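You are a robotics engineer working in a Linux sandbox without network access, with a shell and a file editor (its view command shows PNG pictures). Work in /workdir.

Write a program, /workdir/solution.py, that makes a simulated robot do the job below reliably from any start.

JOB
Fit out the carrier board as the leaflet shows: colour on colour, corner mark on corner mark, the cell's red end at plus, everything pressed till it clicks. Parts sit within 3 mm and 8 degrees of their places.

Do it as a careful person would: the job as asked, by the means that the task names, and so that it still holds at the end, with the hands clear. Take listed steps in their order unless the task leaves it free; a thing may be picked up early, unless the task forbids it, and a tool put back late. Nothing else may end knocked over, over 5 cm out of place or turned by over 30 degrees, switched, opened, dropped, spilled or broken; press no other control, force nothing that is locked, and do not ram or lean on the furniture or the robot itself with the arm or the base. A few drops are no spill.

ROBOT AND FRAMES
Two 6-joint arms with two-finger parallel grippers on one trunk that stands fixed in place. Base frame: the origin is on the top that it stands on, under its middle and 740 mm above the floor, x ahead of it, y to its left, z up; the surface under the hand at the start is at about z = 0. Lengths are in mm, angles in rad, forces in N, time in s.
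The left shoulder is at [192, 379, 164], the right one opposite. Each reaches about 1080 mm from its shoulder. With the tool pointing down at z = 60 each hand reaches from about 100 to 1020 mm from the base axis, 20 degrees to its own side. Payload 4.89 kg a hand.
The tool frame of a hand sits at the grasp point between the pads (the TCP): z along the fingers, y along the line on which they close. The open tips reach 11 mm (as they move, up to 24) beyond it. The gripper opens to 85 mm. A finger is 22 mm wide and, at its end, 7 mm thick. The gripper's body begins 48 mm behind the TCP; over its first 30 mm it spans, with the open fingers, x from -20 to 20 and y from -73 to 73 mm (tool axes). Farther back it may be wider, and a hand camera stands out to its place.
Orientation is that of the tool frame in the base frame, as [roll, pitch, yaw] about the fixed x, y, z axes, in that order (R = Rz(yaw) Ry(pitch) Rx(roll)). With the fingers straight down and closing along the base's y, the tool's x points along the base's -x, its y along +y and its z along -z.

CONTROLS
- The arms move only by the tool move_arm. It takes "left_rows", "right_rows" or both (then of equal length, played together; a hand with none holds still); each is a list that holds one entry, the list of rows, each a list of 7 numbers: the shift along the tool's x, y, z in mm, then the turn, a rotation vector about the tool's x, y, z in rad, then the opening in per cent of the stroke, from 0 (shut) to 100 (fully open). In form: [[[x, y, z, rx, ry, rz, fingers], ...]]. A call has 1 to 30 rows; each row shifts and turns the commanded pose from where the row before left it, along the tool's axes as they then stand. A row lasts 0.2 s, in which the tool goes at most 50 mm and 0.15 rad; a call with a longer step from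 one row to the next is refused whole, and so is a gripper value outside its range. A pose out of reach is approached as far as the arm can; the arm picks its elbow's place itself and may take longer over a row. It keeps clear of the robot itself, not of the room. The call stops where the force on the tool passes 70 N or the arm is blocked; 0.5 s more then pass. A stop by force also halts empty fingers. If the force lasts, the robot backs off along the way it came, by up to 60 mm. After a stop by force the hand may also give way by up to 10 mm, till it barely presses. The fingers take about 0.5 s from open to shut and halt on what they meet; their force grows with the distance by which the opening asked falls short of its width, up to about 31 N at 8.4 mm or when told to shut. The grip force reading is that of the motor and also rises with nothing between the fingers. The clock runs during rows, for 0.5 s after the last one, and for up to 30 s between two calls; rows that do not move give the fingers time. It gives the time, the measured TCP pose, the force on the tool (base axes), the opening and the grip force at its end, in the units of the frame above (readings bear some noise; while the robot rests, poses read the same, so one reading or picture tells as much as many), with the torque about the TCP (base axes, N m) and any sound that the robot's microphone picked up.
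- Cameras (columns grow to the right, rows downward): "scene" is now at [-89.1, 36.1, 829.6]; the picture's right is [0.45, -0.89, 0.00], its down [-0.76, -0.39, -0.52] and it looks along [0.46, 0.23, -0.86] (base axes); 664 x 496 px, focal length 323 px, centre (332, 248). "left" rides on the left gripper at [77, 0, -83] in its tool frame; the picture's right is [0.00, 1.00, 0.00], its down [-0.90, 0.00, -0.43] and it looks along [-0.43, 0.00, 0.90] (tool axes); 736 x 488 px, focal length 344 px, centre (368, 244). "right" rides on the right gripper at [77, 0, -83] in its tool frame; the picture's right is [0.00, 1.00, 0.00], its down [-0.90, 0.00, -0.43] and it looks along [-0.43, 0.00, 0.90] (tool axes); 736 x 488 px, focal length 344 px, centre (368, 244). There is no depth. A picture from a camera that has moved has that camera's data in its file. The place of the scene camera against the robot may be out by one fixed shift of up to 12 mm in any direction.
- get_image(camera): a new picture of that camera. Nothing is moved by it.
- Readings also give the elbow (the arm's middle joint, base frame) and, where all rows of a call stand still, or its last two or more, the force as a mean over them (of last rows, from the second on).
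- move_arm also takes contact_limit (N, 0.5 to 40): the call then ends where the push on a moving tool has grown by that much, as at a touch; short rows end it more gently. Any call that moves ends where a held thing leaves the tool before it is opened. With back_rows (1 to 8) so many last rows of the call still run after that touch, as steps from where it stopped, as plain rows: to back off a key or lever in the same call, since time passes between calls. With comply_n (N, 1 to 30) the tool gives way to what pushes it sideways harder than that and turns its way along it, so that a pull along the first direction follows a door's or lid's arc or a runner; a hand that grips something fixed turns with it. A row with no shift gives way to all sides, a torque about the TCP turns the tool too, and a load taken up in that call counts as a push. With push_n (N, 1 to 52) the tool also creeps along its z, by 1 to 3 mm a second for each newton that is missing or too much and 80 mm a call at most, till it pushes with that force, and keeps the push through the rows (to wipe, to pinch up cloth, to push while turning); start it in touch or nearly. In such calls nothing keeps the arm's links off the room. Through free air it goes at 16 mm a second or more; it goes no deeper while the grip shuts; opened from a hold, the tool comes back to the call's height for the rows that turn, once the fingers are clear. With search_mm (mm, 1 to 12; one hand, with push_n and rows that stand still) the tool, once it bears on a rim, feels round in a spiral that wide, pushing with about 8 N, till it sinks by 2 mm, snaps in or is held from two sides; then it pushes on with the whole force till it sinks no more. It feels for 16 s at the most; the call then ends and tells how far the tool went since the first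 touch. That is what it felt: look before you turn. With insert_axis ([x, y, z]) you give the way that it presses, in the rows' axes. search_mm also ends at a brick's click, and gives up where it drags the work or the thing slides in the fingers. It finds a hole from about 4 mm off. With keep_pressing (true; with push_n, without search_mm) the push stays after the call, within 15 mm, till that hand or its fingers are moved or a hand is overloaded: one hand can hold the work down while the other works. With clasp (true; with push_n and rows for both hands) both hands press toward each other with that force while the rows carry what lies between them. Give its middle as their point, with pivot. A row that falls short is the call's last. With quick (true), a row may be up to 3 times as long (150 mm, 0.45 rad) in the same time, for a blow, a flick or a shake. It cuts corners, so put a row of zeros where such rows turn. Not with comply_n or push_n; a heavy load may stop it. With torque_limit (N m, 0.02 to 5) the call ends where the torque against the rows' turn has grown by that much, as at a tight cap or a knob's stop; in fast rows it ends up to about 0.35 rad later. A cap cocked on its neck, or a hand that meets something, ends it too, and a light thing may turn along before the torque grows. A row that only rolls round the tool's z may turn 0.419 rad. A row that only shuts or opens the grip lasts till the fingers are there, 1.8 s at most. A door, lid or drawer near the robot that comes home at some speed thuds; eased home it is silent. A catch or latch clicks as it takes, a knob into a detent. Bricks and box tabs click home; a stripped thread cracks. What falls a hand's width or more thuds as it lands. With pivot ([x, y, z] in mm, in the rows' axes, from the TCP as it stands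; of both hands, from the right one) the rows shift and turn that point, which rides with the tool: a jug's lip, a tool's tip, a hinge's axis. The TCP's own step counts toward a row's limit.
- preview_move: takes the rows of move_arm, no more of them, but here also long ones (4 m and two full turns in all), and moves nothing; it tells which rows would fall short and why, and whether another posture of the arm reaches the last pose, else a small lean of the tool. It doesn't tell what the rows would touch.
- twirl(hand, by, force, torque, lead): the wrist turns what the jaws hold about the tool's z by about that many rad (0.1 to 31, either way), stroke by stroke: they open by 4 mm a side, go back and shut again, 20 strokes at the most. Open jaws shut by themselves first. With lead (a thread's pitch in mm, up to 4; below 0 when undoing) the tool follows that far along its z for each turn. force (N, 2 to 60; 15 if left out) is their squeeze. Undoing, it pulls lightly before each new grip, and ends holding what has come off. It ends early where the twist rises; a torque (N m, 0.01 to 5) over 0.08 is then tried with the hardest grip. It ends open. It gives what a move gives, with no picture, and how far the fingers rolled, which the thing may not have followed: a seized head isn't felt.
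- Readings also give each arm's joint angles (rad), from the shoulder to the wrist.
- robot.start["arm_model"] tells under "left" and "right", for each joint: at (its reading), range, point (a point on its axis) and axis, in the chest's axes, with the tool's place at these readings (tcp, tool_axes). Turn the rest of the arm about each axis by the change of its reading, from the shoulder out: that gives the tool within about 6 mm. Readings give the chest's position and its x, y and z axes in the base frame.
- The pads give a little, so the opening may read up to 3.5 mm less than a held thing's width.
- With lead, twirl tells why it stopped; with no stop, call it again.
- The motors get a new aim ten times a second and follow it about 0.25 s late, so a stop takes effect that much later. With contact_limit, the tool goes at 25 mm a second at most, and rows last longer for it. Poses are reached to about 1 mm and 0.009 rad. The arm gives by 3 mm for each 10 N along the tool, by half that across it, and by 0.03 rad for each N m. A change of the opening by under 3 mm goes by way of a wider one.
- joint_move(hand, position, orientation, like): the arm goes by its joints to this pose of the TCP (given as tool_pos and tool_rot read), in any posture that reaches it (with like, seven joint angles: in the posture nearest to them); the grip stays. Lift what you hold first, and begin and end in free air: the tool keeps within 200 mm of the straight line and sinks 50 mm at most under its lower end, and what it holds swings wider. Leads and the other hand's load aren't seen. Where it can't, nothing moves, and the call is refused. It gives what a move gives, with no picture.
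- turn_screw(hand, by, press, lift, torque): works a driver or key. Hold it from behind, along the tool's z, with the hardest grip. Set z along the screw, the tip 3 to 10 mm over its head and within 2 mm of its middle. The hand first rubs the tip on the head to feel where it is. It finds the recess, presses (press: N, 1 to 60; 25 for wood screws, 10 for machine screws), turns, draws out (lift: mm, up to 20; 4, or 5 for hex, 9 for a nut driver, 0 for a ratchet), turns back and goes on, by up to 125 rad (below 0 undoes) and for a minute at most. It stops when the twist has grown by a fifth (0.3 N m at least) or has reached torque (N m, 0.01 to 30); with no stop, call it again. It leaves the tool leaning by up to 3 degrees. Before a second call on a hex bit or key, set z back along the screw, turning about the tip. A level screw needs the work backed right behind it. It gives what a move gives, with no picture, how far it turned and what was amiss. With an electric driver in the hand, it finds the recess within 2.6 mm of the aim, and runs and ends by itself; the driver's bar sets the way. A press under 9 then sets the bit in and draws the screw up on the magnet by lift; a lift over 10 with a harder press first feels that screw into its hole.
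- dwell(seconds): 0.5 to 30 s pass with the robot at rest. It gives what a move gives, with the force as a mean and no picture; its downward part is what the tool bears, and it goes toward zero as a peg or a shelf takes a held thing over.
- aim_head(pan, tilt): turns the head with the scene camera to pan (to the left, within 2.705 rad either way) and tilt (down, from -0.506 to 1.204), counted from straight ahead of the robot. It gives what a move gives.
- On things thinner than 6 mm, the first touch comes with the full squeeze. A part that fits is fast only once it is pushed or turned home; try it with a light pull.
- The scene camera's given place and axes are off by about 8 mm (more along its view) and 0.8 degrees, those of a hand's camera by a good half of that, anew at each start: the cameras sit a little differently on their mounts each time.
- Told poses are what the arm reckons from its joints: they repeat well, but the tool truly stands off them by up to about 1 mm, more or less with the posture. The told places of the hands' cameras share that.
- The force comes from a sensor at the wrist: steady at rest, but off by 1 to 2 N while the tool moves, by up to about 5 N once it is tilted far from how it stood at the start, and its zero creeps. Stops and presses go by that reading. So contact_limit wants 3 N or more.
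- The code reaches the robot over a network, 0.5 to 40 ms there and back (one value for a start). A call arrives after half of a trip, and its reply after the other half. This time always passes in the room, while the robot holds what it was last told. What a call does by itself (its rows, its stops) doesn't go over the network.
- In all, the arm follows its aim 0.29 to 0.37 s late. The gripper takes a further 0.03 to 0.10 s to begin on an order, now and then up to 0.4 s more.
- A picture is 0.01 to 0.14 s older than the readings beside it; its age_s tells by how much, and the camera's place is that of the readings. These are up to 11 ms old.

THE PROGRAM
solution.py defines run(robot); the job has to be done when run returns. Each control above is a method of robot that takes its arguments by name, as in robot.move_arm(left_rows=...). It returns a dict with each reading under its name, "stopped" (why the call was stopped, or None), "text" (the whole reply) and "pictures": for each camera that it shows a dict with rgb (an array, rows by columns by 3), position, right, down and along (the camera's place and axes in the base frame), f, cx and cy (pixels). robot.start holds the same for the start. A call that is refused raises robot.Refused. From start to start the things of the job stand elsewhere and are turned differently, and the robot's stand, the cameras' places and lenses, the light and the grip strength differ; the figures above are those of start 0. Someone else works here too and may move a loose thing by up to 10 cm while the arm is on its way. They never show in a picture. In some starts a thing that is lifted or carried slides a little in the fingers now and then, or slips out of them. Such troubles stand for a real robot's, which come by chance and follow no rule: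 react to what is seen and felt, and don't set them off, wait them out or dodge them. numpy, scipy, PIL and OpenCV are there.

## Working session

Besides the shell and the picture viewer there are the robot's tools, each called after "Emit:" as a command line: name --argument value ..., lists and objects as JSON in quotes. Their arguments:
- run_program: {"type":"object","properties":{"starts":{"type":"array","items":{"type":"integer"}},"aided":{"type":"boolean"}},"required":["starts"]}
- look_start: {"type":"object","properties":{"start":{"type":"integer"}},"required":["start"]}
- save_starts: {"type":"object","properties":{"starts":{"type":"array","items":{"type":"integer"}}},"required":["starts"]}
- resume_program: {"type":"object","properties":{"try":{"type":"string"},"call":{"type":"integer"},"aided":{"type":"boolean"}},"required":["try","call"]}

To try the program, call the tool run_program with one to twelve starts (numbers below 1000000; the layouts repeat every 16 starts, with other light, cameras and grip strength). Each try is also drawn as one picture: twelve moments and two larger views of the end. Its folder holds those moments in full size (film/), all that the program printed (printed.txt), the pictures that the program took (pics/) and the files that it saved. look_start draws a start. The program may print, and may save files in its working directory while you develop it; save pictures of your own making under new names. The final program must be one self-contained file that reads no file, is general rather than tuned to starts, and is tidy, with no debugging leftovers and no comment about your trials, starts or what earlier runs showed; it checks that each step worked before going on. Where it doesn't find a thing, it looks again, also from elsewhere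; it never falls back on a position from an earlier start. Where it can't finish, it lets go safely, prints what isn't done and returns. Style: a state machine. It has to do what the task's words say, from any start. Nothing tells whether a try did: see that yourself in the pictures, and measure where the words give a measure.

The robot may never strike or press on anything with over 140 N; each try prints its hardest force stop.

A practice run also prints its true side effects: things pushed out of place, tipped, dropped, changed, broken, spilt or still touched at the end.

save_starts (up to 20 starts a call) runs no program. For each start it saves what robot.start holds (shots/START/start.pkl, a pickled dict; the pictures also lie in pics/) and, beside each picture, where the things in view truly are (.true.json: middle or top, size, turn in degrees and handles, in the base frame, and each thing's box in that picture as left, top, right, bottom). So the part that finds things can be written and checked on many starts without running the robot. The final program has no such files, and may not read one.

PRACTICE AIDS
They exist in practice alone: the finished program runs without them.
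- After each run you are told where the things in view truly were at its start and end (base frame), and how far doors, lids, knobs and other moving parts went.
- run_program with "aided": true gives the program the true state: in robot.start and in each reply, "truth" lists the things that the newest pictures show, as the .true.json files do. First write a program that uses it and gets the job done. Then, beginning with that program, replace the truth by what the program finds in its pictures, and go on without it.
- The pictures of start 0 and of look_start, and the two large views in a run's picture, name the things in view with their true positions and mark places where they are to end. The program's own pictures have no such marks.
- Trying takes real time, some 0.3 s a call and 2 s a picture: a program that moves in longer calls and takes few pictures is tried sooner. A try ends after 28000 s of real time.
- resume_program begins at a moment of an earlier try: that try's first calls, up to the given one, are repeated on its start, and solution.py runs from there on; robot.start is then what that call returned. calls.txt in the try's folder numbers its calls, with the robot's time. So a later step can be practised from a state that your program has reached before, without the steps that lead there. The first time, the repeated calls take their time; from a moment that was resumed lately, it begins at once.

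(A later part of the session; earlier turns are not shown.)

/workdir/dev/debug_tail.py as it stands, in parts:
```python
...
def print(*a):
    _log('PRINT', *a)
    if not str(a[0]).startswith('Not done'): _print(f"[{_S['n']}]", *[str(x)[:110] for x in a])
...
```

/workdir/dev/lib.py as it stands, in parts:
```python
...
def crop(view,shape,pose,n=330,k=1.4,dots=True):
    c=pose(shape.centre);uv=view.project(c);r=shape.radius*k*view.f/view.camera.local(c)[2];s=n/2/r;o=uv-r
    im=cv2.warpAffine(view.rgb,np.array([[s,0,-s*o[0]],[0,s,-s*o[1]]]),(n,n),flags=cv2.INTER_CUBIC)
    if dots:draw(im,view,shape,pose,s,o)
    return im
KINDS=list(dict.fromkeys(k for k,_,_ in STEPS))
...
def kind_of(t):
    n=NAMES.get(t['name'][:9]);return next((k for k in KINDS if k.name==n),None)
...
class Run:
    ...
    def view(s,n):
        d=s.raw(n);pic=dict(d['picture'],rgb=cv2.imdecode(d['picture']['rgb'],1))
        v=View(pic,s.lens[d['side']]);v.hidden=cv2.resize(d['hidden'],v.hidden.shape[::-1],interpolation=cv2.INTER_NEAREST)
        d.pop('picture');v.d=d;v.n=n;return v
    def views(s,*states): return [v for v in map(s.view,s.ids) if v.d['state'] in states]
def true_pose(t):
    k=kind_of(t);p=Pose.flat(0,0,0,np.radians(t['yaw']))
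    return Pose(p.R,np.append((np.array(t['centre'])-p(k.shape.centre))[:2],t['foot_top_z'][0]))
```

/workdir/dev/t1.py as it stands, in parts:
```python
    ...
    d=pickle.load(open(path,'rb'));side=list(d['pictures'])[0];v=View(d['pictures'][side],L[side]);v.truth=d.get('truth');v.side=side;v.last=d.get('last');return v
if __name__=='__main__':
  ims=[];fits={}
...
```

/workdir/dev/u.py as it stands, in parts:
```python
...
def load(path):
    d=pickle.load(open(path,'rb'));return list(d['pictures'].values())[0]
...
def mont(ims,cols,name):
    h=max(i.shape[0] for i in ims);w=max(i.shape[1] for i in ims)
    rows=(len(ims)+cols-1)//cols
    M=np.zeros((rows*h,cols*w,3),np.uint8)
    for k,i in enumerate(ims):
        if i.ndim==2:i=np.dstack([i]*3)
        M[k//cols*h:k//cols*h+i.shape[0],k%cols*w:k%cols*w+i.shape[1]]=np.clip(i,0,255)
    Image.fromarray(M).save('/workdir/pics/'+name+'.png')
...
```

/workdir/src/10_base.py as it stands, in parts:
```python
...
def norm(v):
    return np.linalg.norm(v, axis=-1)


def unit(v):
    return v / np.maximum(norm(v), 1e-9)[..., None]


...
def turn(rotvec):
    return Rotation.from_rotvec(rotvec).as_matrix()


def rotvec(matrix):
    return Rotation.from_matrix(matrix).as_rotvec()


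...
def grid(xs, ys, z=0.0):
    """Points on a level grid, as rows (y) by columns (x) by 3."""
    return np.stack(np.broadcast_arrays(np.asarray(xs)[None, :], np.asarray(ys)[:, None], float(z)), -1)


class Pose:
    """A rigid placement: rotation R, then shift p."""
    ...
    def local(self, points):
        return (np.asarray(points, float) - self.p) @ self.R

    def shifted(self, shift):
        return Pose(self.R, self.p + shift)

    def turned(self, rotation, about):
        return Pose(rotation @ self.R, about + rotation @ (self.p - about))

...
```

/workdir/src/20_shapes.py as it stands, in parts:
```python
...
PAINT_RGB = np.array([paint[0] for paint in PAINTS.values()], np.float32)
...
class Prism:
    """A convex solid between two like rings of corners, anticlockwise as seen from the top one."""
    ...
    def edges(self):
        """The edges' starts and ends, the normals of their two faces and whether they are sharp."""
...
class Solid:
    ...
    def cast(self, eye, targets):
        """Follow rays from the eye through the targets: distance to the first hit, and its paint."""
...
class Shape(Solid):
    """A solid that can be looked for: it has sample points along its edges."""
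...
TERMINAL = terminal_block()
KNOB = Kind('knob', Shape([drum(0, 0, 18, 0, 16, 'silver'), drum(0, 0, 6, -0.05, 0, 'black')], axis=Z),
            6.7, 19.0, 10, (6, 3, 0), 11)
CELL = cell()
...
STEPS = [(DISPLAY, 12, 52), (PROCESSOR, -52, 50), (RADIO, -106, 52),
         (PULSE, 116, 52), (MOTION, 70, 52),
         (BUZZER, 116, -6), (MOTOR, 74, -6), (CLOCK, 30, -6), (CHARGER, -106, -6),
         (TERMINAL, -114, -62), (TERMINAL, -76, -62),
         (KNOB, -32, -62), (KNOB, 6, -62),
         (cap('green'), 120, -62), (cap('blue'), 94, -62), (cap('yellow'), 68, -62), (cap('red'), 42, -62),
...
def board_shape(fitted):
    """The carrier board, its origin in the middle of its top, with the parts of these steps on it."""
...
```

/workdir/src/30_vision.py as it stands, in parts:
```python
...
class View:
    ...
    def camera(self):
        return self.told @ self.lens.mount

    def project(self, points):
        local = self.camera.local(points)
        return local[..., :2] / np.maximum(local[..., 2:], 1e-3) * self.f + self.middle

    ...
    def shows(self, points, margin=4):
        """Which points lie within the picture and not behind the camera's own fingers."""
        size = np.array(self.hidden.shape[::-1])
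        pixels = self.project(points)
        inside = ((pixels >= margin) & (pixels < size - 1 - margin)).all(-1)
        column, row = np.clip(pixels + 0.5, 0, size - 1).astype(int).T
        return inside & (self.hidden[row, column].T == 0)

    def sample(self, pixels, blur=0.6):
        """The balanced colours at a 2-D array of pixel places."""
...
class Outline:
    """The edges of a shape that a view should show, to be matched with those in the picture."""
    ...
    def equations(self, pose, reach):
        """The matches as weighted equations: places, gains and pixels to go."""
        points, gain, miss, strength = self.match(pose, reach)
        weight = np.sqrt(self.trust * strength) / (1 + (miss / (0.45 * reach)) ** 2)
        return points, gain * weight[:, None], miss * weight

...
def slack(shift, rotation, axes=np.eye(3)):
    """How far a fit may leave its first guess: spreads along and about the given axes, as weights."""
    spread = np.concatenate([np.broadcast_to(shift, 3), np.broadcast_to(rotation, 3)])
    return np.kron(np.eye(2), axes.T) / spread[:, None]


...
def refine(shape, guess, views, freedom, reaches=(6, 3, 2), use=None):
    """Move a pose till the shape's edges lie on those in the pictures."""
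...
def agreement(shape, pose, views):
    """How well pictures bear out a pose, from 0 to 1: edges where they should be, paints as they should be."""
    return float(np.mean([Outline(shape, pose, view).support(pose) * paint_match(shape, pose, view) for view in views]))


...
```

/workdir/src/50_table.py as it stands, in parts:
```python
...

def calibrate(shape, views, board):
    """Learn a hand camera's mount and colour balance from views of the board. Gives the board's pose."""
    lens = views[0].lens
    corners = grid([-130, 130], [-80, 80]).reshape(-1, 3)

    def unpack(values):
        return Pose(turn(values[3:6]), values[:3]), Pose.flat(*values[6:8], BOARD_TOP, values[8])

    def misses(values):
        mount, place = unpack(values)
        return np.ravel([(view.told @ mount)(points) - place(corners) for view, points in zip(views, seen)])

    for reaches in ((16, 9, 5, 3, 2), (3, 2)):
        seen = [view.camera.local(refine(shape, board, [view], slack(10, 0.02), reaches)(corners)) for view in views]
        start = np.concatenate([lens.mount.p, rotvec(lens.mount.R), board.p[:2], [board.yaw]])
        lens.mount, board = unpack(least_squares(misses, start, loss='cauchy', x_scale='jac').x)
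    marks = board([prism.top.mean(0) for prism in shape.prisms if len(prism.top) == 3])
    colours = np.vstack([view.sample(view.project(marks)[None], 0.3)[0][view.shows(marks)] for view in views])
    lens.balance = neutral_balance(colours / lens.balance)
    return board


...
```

View /workdir/pics/a.png

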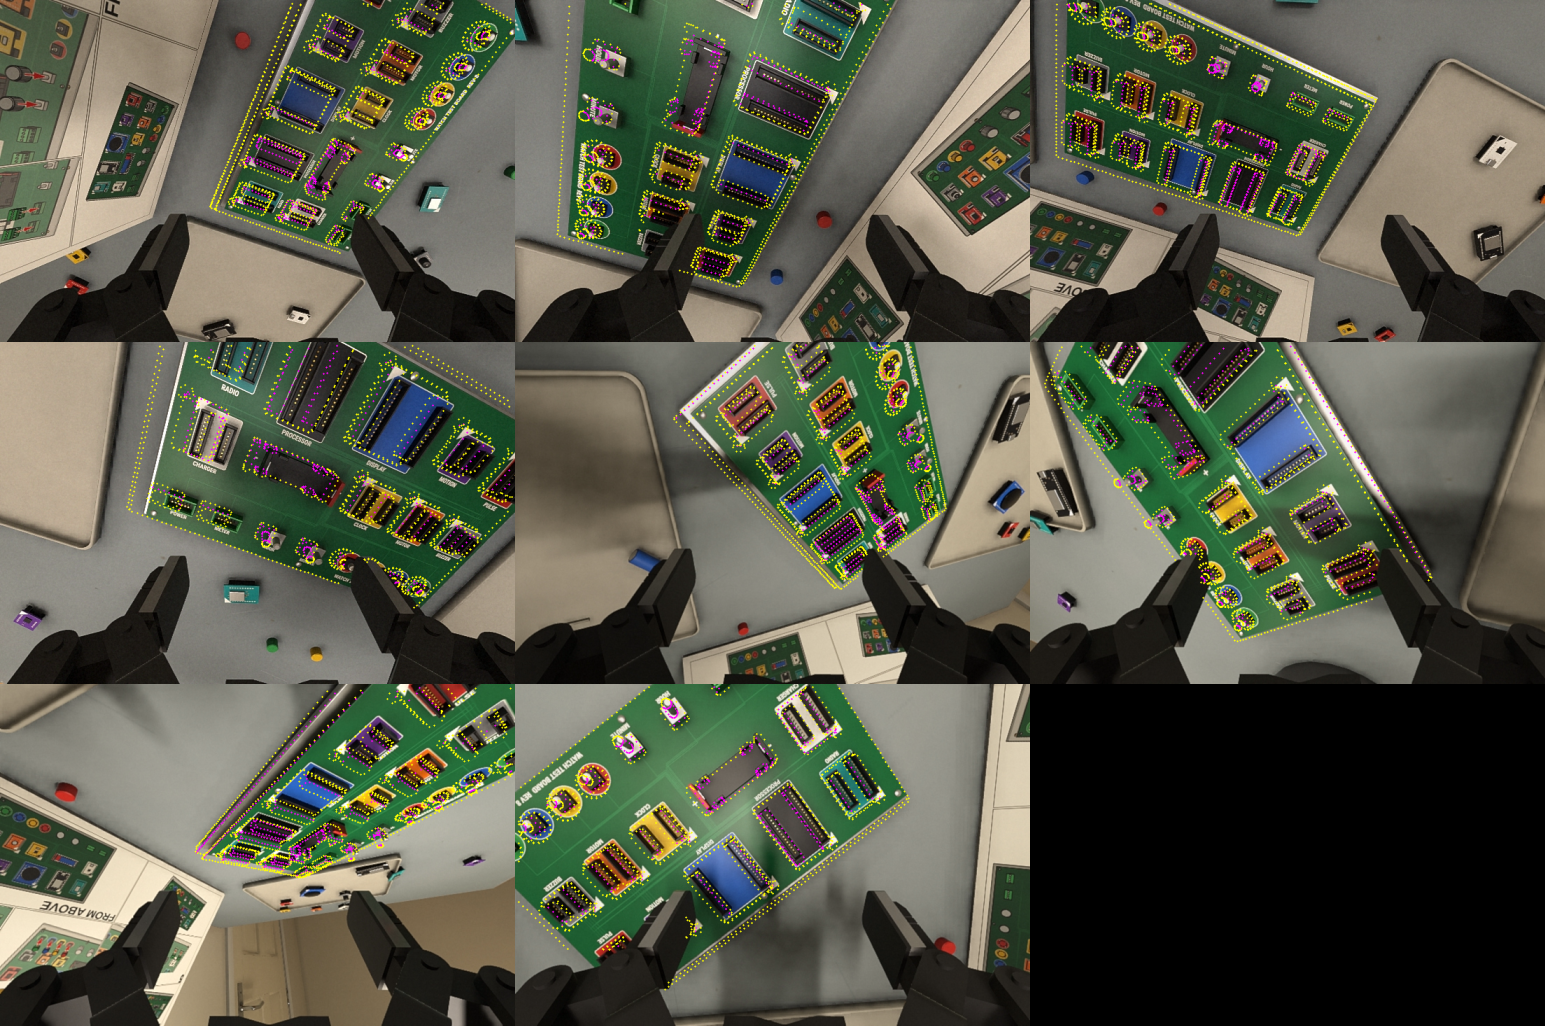

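```bash
cd /workdir && python - <<'EOF'
s=open('src/50_table.py').read()
s=s.replace('''def calibrate(shape, views, board):''','''def landmarks(shape, board, view, half=22, reach=24):
    """Match a drawing of each part's place with a view. Gives those places on the board, and their pixels."""
    eye, span = board.local(view.camera.p), np.arange(-half - reach, half + reach + 1)
    places, pixels = [], []
    for _, x, y in STEPS:
        plane = grid(x + span, y + span)
        inner = plane[reach:-reach, reach:-reach]
        if view.shows(board(inner)).mean() > 0.7:
            drawn = cv2.GaussianBlur(PAINT_RGB[shape.cast(eye, inner)[1]], (0, 0), 0.8)
            seen = view.project(board(plane))
            _, score, _, (column, row) = cv2.minMaxLoc(cv2.matchTemplate(view.sample(seen), drawn, cv2.TM_CCOEFF_NORMED))
            if score > 0.5:
                places.append((x, y, 0))
                pixels.append(seen[row + half, column + half])
    return np.reshape(places, (-1, 3)), np.reshape(pixels, (-1, 2))


def locate_board(shape, board, view, freedom, use=None):
    """The board's pose as one view shows it, from a guess that may be 20 mm out."""
    places, pixels = landmarks(shape, board, view)

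    def moved(step):
        return board.turned(turn(step[3:]), board.p).shifted(step[:3])

    def misses(step):
        return np.append(view.project(moved(step)(places)) - pixels, freedom @ step)

    step = np.zeros(6)
    for loss in ('soft_l1', 'cauchy'):
        step = least_squares(misses, step, loss=loss, f_scale=2, x_scale='jac').x
    return refine(shape, moved(step), [view], freedom, (3, 2), use)


def calibrate(shape, views, board):''')
s=s.replace('''    for reaches in ((16, 9, 5, 3, 2), (3, 2)):
        seen = [view.camera.local(refine(shape, board, [view], slack(10, 0.02), reaches)(corners)) for view in views]''','''    for _ in range(2):
        seen = [view.camera.local(locate_board(shape, board, view, slack(10, 0.02))(corners)) for view in views]''')
open('src/50_table.py','w').write(s)
EOF
cd dev; cat > recal.py <<'EOF'
from lib import *
B=board_shape([])
for n in sys.argv[1:]:
  r=Run(n);vs=r.views('learn_cameras');board=Pose(*vs[0].d['board'])
  for side in ('left','right'):
    w=[v for v in vs if v.d['side']==side]
    if not w: continue
    L=r.lens[side];L.mount=Pose();L.balance=np.ones(3,np.float32)
    t0=time.time();board=calibrate(B,w,board)
    np.set_printoptions(precision=1,suppress=True,linewidth=200)
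    print(n,side,board.p,round(np.degrees(board.yaw),1),L.mount.p,rotvec(L.mount.R)*1000,L.balance*100,round(agreement(B,board,w),2),round(time.time()-t0,1))
    for v in w:
        p=locate_board(B,board,v,slack(10,.02));print('    ',len(landmarks(B,board,v)[0]),p.p-board.p,rotvec(p.R@board.R.T)*1000,round(agreement(B,p,[v]),2))
  w=pickle.load(open(r.dir+'/world.pkl','rb'));w['lens']={k:(L.mount.R,L.mount.p,L.balance) for k,L in r.lens.items()};w['board']=(board.R,board.p);pickle.dump(w,open(r.dir+'/world.pkl','wb'))
EOF
python recal.py 011 012_start14 012_start0 012_start3
```

```text
011 left [381.1 -59.   18. ] -88.9 [ 2.   5.4 -7.9] [-3.5 -2.6  1.9] [ 93.4  98.5 109.2] 0.62 5.4
     16 [-0.   0.  -0.4] [-3.  -4.4  0.6] 0.62
     13 [-0.  -0.2  0.2] [-0.7 -0.3 -0.8] 0.63
     15 [ 0.1  0.1 -0.1] [ 0.  -7.   0.3] 0.62
     11 [-0.1  0.1  0.1] [ 0.2 -3.6 -0.1] 0.64
011 right [382.8 -58.5  18. ] -89.1 [1.4 1.3 6.9] [-0.2 -6.7 -5.9] [ 86.7 100.5 117.4] 0.57 5.2
     16 [ 0.2  0.1 -0.4] [ 7.  -2.9  0.6] 0.63
     15 [-0.   0.   0.2] [ 3.3 -1.8 -0.3] 0.56
     13 [-0.1 -0.2 -0.7] [ 6.4  5.1 -2. ] 0.58
     11 [-0.1  0.   0.4] [ 5.2 -3.3  1.2] 0.53
012_start14 left [288.1  19.   18. ] -88.8 [ 1.1 -3.8  0.8] [-5.  -9.6 -0.4] [ 97.   99.7 103.9] 0.61 3.4
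     14 [ 0.1 -0.  -0.1] [-3.1 -1.8 -1.2] 0.67
     12 [0.1 0.  0.1] [-2.6 -0.   0.5] 0.61
     15 [-0.1  0.  -0.3] [-4.6  1.5  0.4] 0.66
     10 [-0.1 -0.1  0.1] [-2.9 -0.1  0.1] 0.59
012_start14 right [287.3  20.   18. ] -88.9 [ 6.2  0.4 -1.8] [ 2.5  0.3 -3.9] [ 92.7  99.7 108.8] 0.63 4.4
     15 [ 0.1  0.  -0.2] [-0.7 -2.9 -0.1] 0.64
     11 [ 0.1 -0.1  0.2] [-0.7 -0.5  0.2] 0.67
     16 [-0.   0.  -0.3] [4.1 1.5 0.2] 0.63
     13 [-0.1  0.   0.4] [ 4.4  3.2 -1. ] 0.59
012_start0 left [502.8 317.8  18. ] -135.1 [-7.1 -1.2 -6.1] [-2.5  2.  -5.7] [ 92.3  99.4 109.8] 0.63 3.5
     13 [-0.1  0.1 -0.1] [ 5.2 -0.  -0.7] 0.61
     11 [ 0.  -0.1  0.1] [ 1.3 -0.6  0.3] 0.63
     15 [-0.1 -0.1 -0.3] [-0.7 -1.  -0.4] 0.71
     10 [0.2 0.2 0.4] [ 2.2 -2.   1.2] 0.6
012_start3 left [316.9 529.5  18. ] -143.6 [-0.6 -6.3  3.4] [-3.6 -1.4  3.9] [ 92.1  99.2 110.4] 0.56 4.6
     13 [-0.  -0.   0.3] [-2.8 -6.8  0.5] 0.53
     10 [0.  0.  0.3] [ 0.4 -0.3 -0.7] 0.61
     14 [-0.   0.  -0.4] [-1.4  0.1  1.3] 0.53
     9 [ 0.1 -0.1  0.1] [-0.2 -2.9 -0.9] 0.57
012_start3 right [316.9 528.9  18. ] -143.9 [-2.5  2.8 -2.1] [-5.5 -4.2  2.2] [ 95.5  98.6 107. ] 0.55 3.8
     11 [ 0.2  0.  -0.2] [ 0.3 -3.1 -0.5] 0.56
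     12 [ 0.3 -0.3  0.8] [ 9.9 -2.9 -2.5] 0.46
     13 [-0.1  0.1 -0.1] [0.4 0.4 0.2] 0.55
     13 [-0.  0. -0.] [1.7 1.7 0.8] 0.57
```

```bash
cd /workdir/dev; cat > data.py <<'EOF'
from lib import *
np.set_printoptions(precision=2,suppress=True,linewidth=200)
def samples(runs,far=230,states=('inspect','learn_cameras')):
    out=[]
    for n in runs:
        r=Run(n);vs=r.views(*states);T=[]
        for v in vs:
            for t in v.d['truth']:
                if kind_of(t) and not any(u['name']==t['name'] and norm(np.subtract(u['centre'],t['centre']))<3 for u in T):T.append(t)
        for t in T:
            if t['tilt']>1: continue
            k=kind_of(t);p=true_pose(t)
            w=[v for v in vs if norm(v.camera.p-p.p)<far and v.shows(p(k.shape.points),8).all()]
            if w: out.append((k,p,w))
    return out
EOF
python - <<'EOF'
from data import *
S=samples(['011','012_start14'])
ims=[]
for k in KINDS[:9]:
    w=[(p,v) for kk,p,w in S if kk is k for v in w]
    w.sort(key=lambda a:norm(a[1].camera.p-a[0].p))
    for j,(p,v) in enumerate(w[:2]):
        q=refine(k.shape,p,[v],slack(1,.01))
        ims.append(crop(v,k.shape,q,255,1.1,False))
        ims.append(crop(v,k.shape,q,255,1.1))
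mont(ims,6,'a')
EOF
```

```text
(no output)
```

View /workdir/pics/a.png

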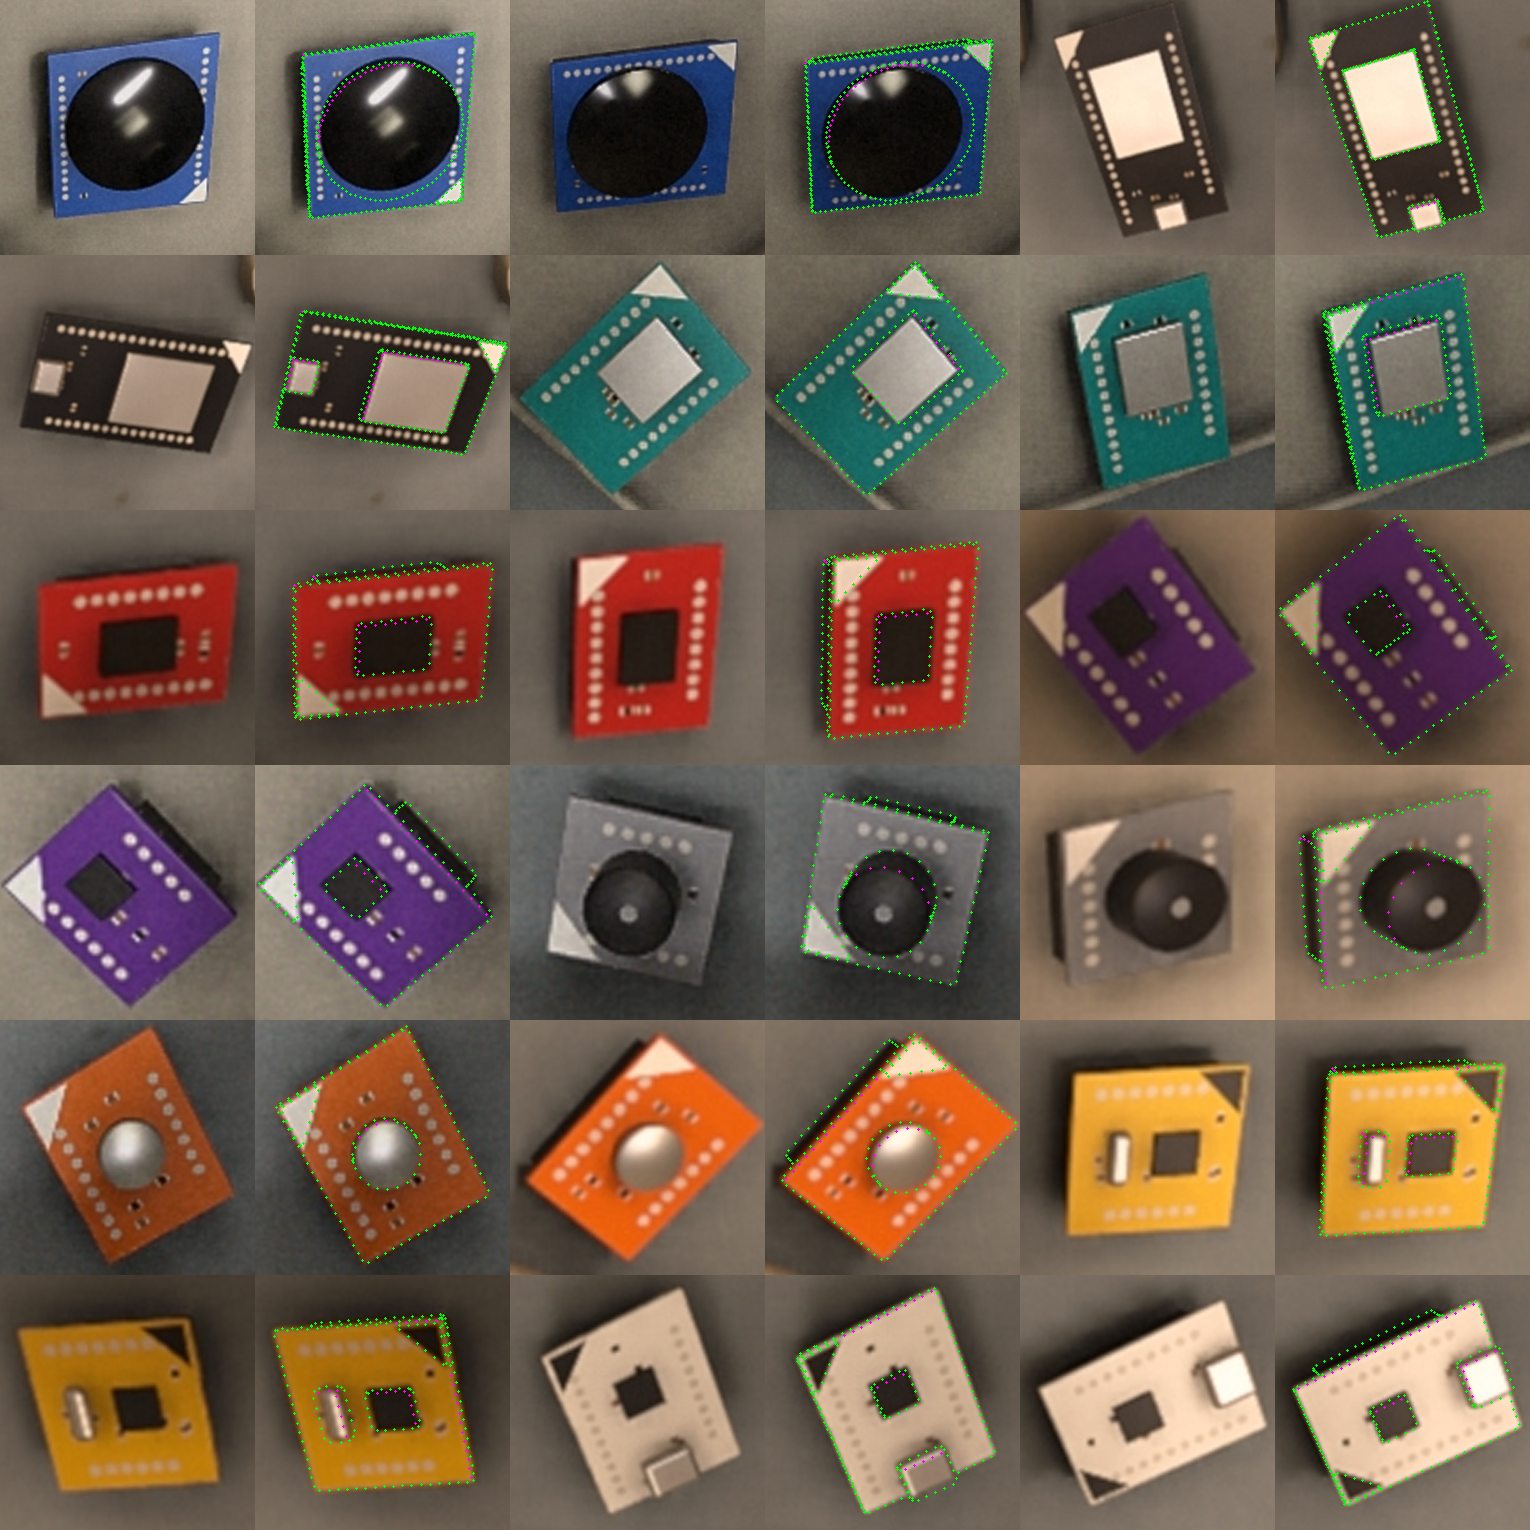

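```bash
cd /workdir/dev; cat > dims.py <<'EOF'
from data import *
def owner(shape,spacing):
    o=[]
    for j,pr in enumerate(shape.prisms):
        s,e,*_=pr.edges();o+=[j]*int(np.maximum(1,np.round(norm(e-s)/spacing)).sum())
    return np.array(o)
def bounds(pr):
    P=np.vstack([pr.bottom,pr.top]);return P.min(0),P.max(0)
def warp(pr,d):
    lo,hi=bounds(pr)
    f=lambda P:P+d[:3]*(1-(P-lo)/(hi-lo))+d[3:]*(P-lo)/(hi-lo)
    return Prism(f(pr.bottom),f(pr.top),pr.paint,pr.smooth)
def fit(shape,obs,spacing=1.5,prior=None,free=slack((1,1,.4),(.005,.005,.03)),reaches=(4,3,2,2)):
    n=len(shape.prisms);D=np.zeros((n,6));base=shape.prisms;cur=shape
    sig=np.full((n,6),1.0) if prior is None else prior
    for reach in reaches:
        own=owner(cur,spacing);H=np.diag(1/sig.ravel()**2);g=-D.ravel()/sig.ravel()**2
        for j,pr in enumerate(base):
            lo,hi=bounds(pr)
            for a in range(3):
                if hi[a]-lo[a]<.2:
                    r=np.zeros(6*n);r[6*j+a]=1e3;r[6*j+3+a]=-1e3;H+=np.outer(r,r);H[6*j+a,6*j+a]+=1e4
        B=np.array([bounds(p) for p in cur.prisms])
        for p0,v in obs:
            p=refine(cur,p0,[v],free,(3,2));ol=Outline(cur,p,v);pts,gain,miss=ol.equations(p,reach)
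            o=own[ol.index];s=(ol.points-B[o,0])/(B[o,1]-B[o,0]);gl=gain@p.R
            J=np.zeros((len(pts),n,6));J[np.arange(len(pts)),o]=np.hstack([gl*(1-s),gl*s]);J=J.reshape(len(pts),-1)
            K=np.hstack([gain,np.cross(pts-p(cur.centre),gain)]);A=np.linalg.inv(K.T@K+free.T@free)
            H+=J.T@J-J.T@K@A@K.T@J;g+=J.T@miss-J.T@K@A@K.T@miss*0
        D+=np.linalg.solve(H,g).reshape(n,6)
        cur=Shape([warp(p,d) for p,d in zip(base,D)],spacing,shape.axis,shape.detail)
    return cur,D
def show(pr):
    lo,hi=bounds(pr);return f'{pr.paint:7s}{len(pr.top):2d} c{(lo+hi)[:2]/2} s{(hi-lo)[:2]} z {lo[2]:.2f} {hi[2]:.2f}'
if __name__=='__main__':
  S=samples(['011','012_start14','012_start0','012_start3'],260)
  for k in KINDS:
    obs=[(p,v) for kk,p,w in S if kk is k for v in w]
    pr=np.full((len(k.shape.prisms),6),1.0);pr[0]=(.3,.3,.3,.3,.3,.05)
    cur,D=fit(k.shape,obs,prior=pr)
    print(k.name,len(obs))
    for a,b in zip(k.shape.prisms,cur.prisms):
        if abs(np.subtract(bounds(a),bounds(b))).max()>.3 or a is k.shape.prisms[0]: print('   ',show(b))
EOF
python dims.py
```

```text
display 7
    blue    4 c[0.23 0.77] s[41.91 45.83] z 9.47 10.05
    black   4 c[-17.58   1.1 ] s[ 3.83 41.79] z 1.02 8.50
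    black   4 c[17.72  0.84] s[ 3.44 35.99] z 0.38 8.50
    white   3 c[-16.68  19.8 ] s[7.42 7.07] z 10.10 10.16
    black  20 c[0.24 0.01] s[35.88 38.16] z 10.48 12.59
processor 14
    black   4 c[-0.02 -0.71] s[29.87 51.7 ] z 9.50 10.01
    black   4 c[-11.77  -0.68] s[ 4.14 47.72] z 1.19 8.50
    black   4 c[12.02 -0.67] s[ 3.92 42.47] z 1.38 8.50
    white   3 c[-10.81  21.2 ] s[7.64 7.48] z 10.10 10.16
    silver  4 c[-0.01  5.51] s[17.69 21.67] z 11.29 12.76
    silver  4 c[ -0.06 -22.95] s[7.59 5.91] z 12.60 12.88
radio 7
    teal    4 c[-0.16  0.12] s[23.89 35.74] z 9.30 10.05
    black   4 c[-8.66  0.13] s[ 3.69 30.73] z 0.62 8.50
    black   4 c[8.76 0.13] s[ 3.7 26.9] z 0.93 8.50
    white   3 c[-8.05 14.05] s[7.56 7.35] z 10.10 10.16
    silver  4 c[-0.11  4.48] s[11.71 14.85] z 12.60 12.79
pulse sensor 8
    red     4 c[ 0.18 -0.03] s[21.86 29.89] z 9.68 10.05
    black   4 c[-7.7   0.01] s[ 4.16 25.55] z 1.25 8.73
    black   4 c[7.78 0.09] s[ 4.3  20.19] z 0.61 8.50
    white   3 c[-6.78 10.81] s[7.51 7.63] z 10.10 10.16
    black   4 c[0.19 0.01] s[ 8.9  11.83] z 10.75 12.13
motion sensor 10
    purple  4 c[0.07 0.1 ] s[21.8  23.68] z 9.69 10.06
    black   4 c[-7.78  0.17] s[ 4.3  19.63] z 0.96 8.50
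    black   4 c[8.14 0.16] s[ 3.77 14.89] z 1.53 8.55
    white   3 c[-6.86  8.03] s[7.47 7.39] z 10.10 10.16
    black   4 c[0.01 3.12] s[7.25 7.24] z 10.64 11.10
buzzer 10
    grey    4 c[-0.2   0.13] s[21.75 21.66] z 9.54 10.06
    black   4 c[-7.83  0.27] s[ 4.19 17.66] z 1.00 8.50
    black   4 c[ 7.71 -0.11] s[ 3.82 12.07] z 0.30 8.50
    white   3 c[-7.12  7.06] s[7.63 7.67] z 10.10 10.16
    black  20 c[-0.24  0.24] s[11.81 11.8 ] z 10.33 18.73
motor 12
    orange  4 c[-0.26 -0.07] s[21.95 27.94] z 9.75 10.04
    black   4 c[-7.99  0.08] s[ 4.22 23.59] z 1.13 8.60
    black   4 c[7.19 0.09] s[ 3.05 17.81] z 0.25 8.50
    white   3 c[-7.08  9.9 ] s[7.76 7.58] z 10.10 10.16
    silver 20 c[-0.31  0.01] s[9.22 9.82] z 12.99 13.21
clock 9
    yellow  4 c[0.05 0.05] s[26.09 26.19] z 9.66 10.03
    black   4 c[-9.6   0.02] s[ 3.99 21.6 ] z 0.92 8.50
    black   4 c[9.95 0.15] s[ 3.87 16.64] z 0.99 8.50
    black   3 c[-8.9  9.1] s[6.32 6.33] z 10.10 10.16
    black   4 c[0.07 3.07] s[7.01 7.05] z 10.62 11.20
    silver  4 c[ 0.02 -5.81] s[7.13 2.09] z 11.88 13.04
charger 8
    white   4 c[-0.02  0.07] s[24.17 32.17] z 9.73 10.04
    black   4 c[-8.76 -0.02] s[ 4.22 27.62] z 1.14 8.50
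    black   4 c[8.41 0.25] s[ 3.02 22.39] z 0.18 8.50
    black   3 c[-8.02 12.  ] s[6.21 6.23] z 10.10 10.16
    black   4 c[-0.01  3.07] s[6.91 6.89] z 10.59 11.22
    silver  4 c[  0.09 -12.04] s[8.48 6.46] z 10.56 13.04
terminal block 24
    green   4 c[-0.1   0.01] s[20.52 12.58] z 8.38 19.89
    green   4 c[-0.09 -0.02] s[19.    7.92] z 1.09 8.00
knob 30
    silver 20 c[-0.34 -0.19] s[17.51 17.61] z 0.32 15.95
green cap 14
    green  20 c[-0.02  0.1 ] s[13.84 13.8 ] z 0.63 9.98
blue cap 10
    blue   20 c[-0.13 -0.  ] s[13.78 13.9 ] z 0.22 9.99
yellow cap 15
    yellow 20 c[ 0.22 -0.14] s[13.7 13.7] z 0.36 9.98
red cap 9
    red    20 c[0.21 0.18] s[13.78 13.76] z 0.52 9.97
cell 10
    blue   20 c[-5.44 -0.1 ] s[38.26 13.86] z -0.52 14.08
    red    20 c[18.56 -0.09] s[ 9.73 13.74] z -0.15 14.06
    silver 20 c[24.08  0.01] s[1.27 5.06] z 4.54 9.03
```

```bash
cd /workdir/dev; python - <<'EOF'
from data import *
S=samples(['011','012_start14','012_start0','012_start3'])
ims=[]
for k,m in ((TERMINAL,4),(KNOB,8),(KINDS[11],1),(KINDS[13],1),(CELL,2)):
    w=[(p,v) for kk,p,w in S if kk is k for v in w]
    w.sort(key=lambda a:norm(a[1].camera.p-a[0].p))
    for j,(p,v) in enumerate(w[:m]):
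        q=refine(k.shape,p,[v],slack((1,1,.1),.001))
        ims.append(crop(v,k.shape,q,190,1.15,False))
        ims.append(crop(v,k.shape,q,190,1.15))
mont(ims,8,'a')
EOF
```

```text
(no output)
```

View /workdir/pics/a.png

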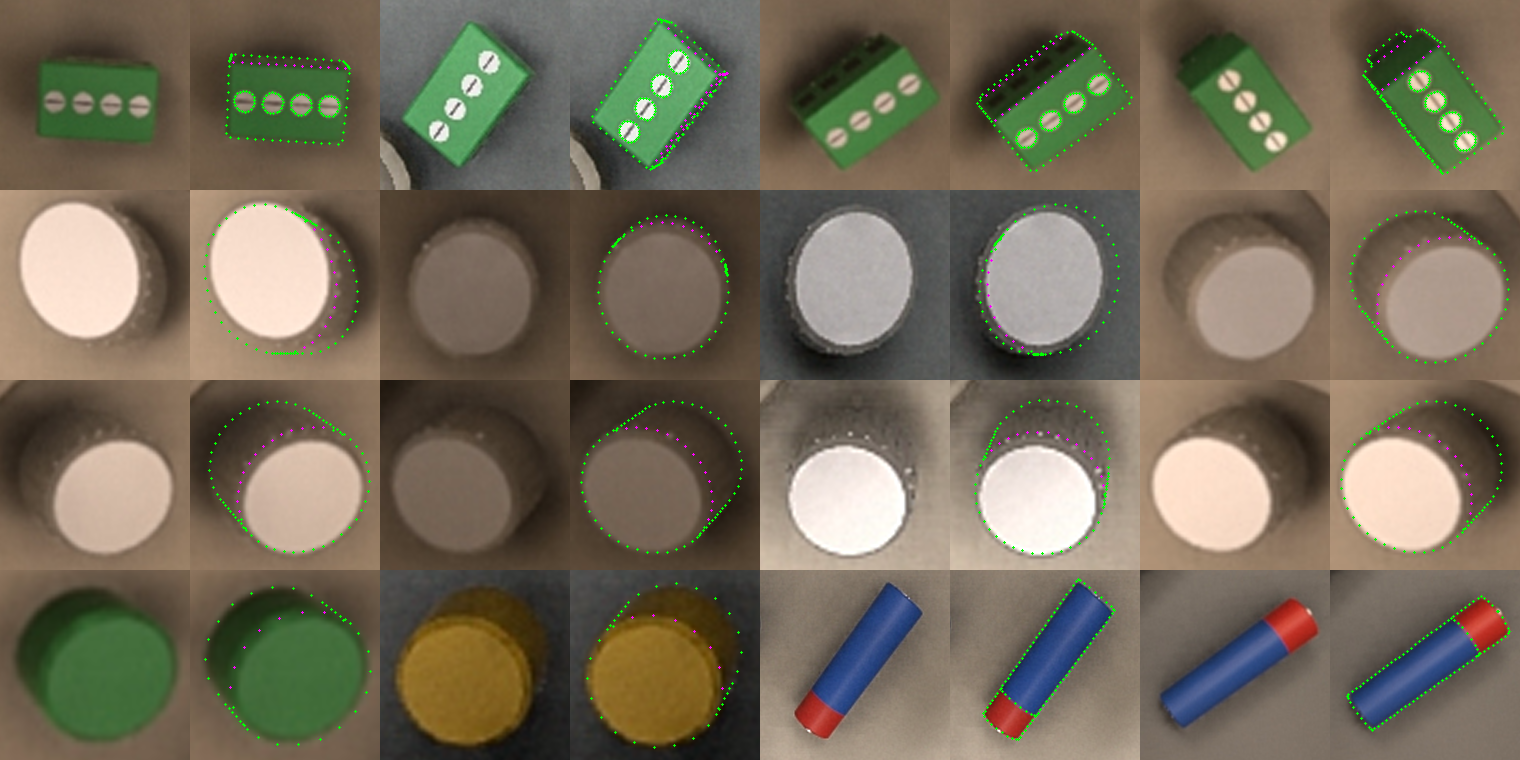

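```bash
cd /workdir/dev; python - <<'EOF'
from data import *
S=samples(['011','012_start14','012_start0','012_start3'],330)
ims=[]
k=TERMINAL
w=[(p,v) for kk,p,w in S if kk is k for v in w]
w.sort(key=lambda a:unit(a[0].local(a[1].camera.p))[1])
for p,v in w[:8]+w[-8:]:
    im=crop(v,k.shape,p,160,1.15,False);im=np.clip(im*1.6,0,255).astype(np.uint8);cv2.putText(im,'%.2f'%unit(p.local(v.camera.p))[1],(2,14),0,.5,(255,255,0));ims.append(im)
mont(ims,8,'a')
EOF
```

```text
(no output)
```

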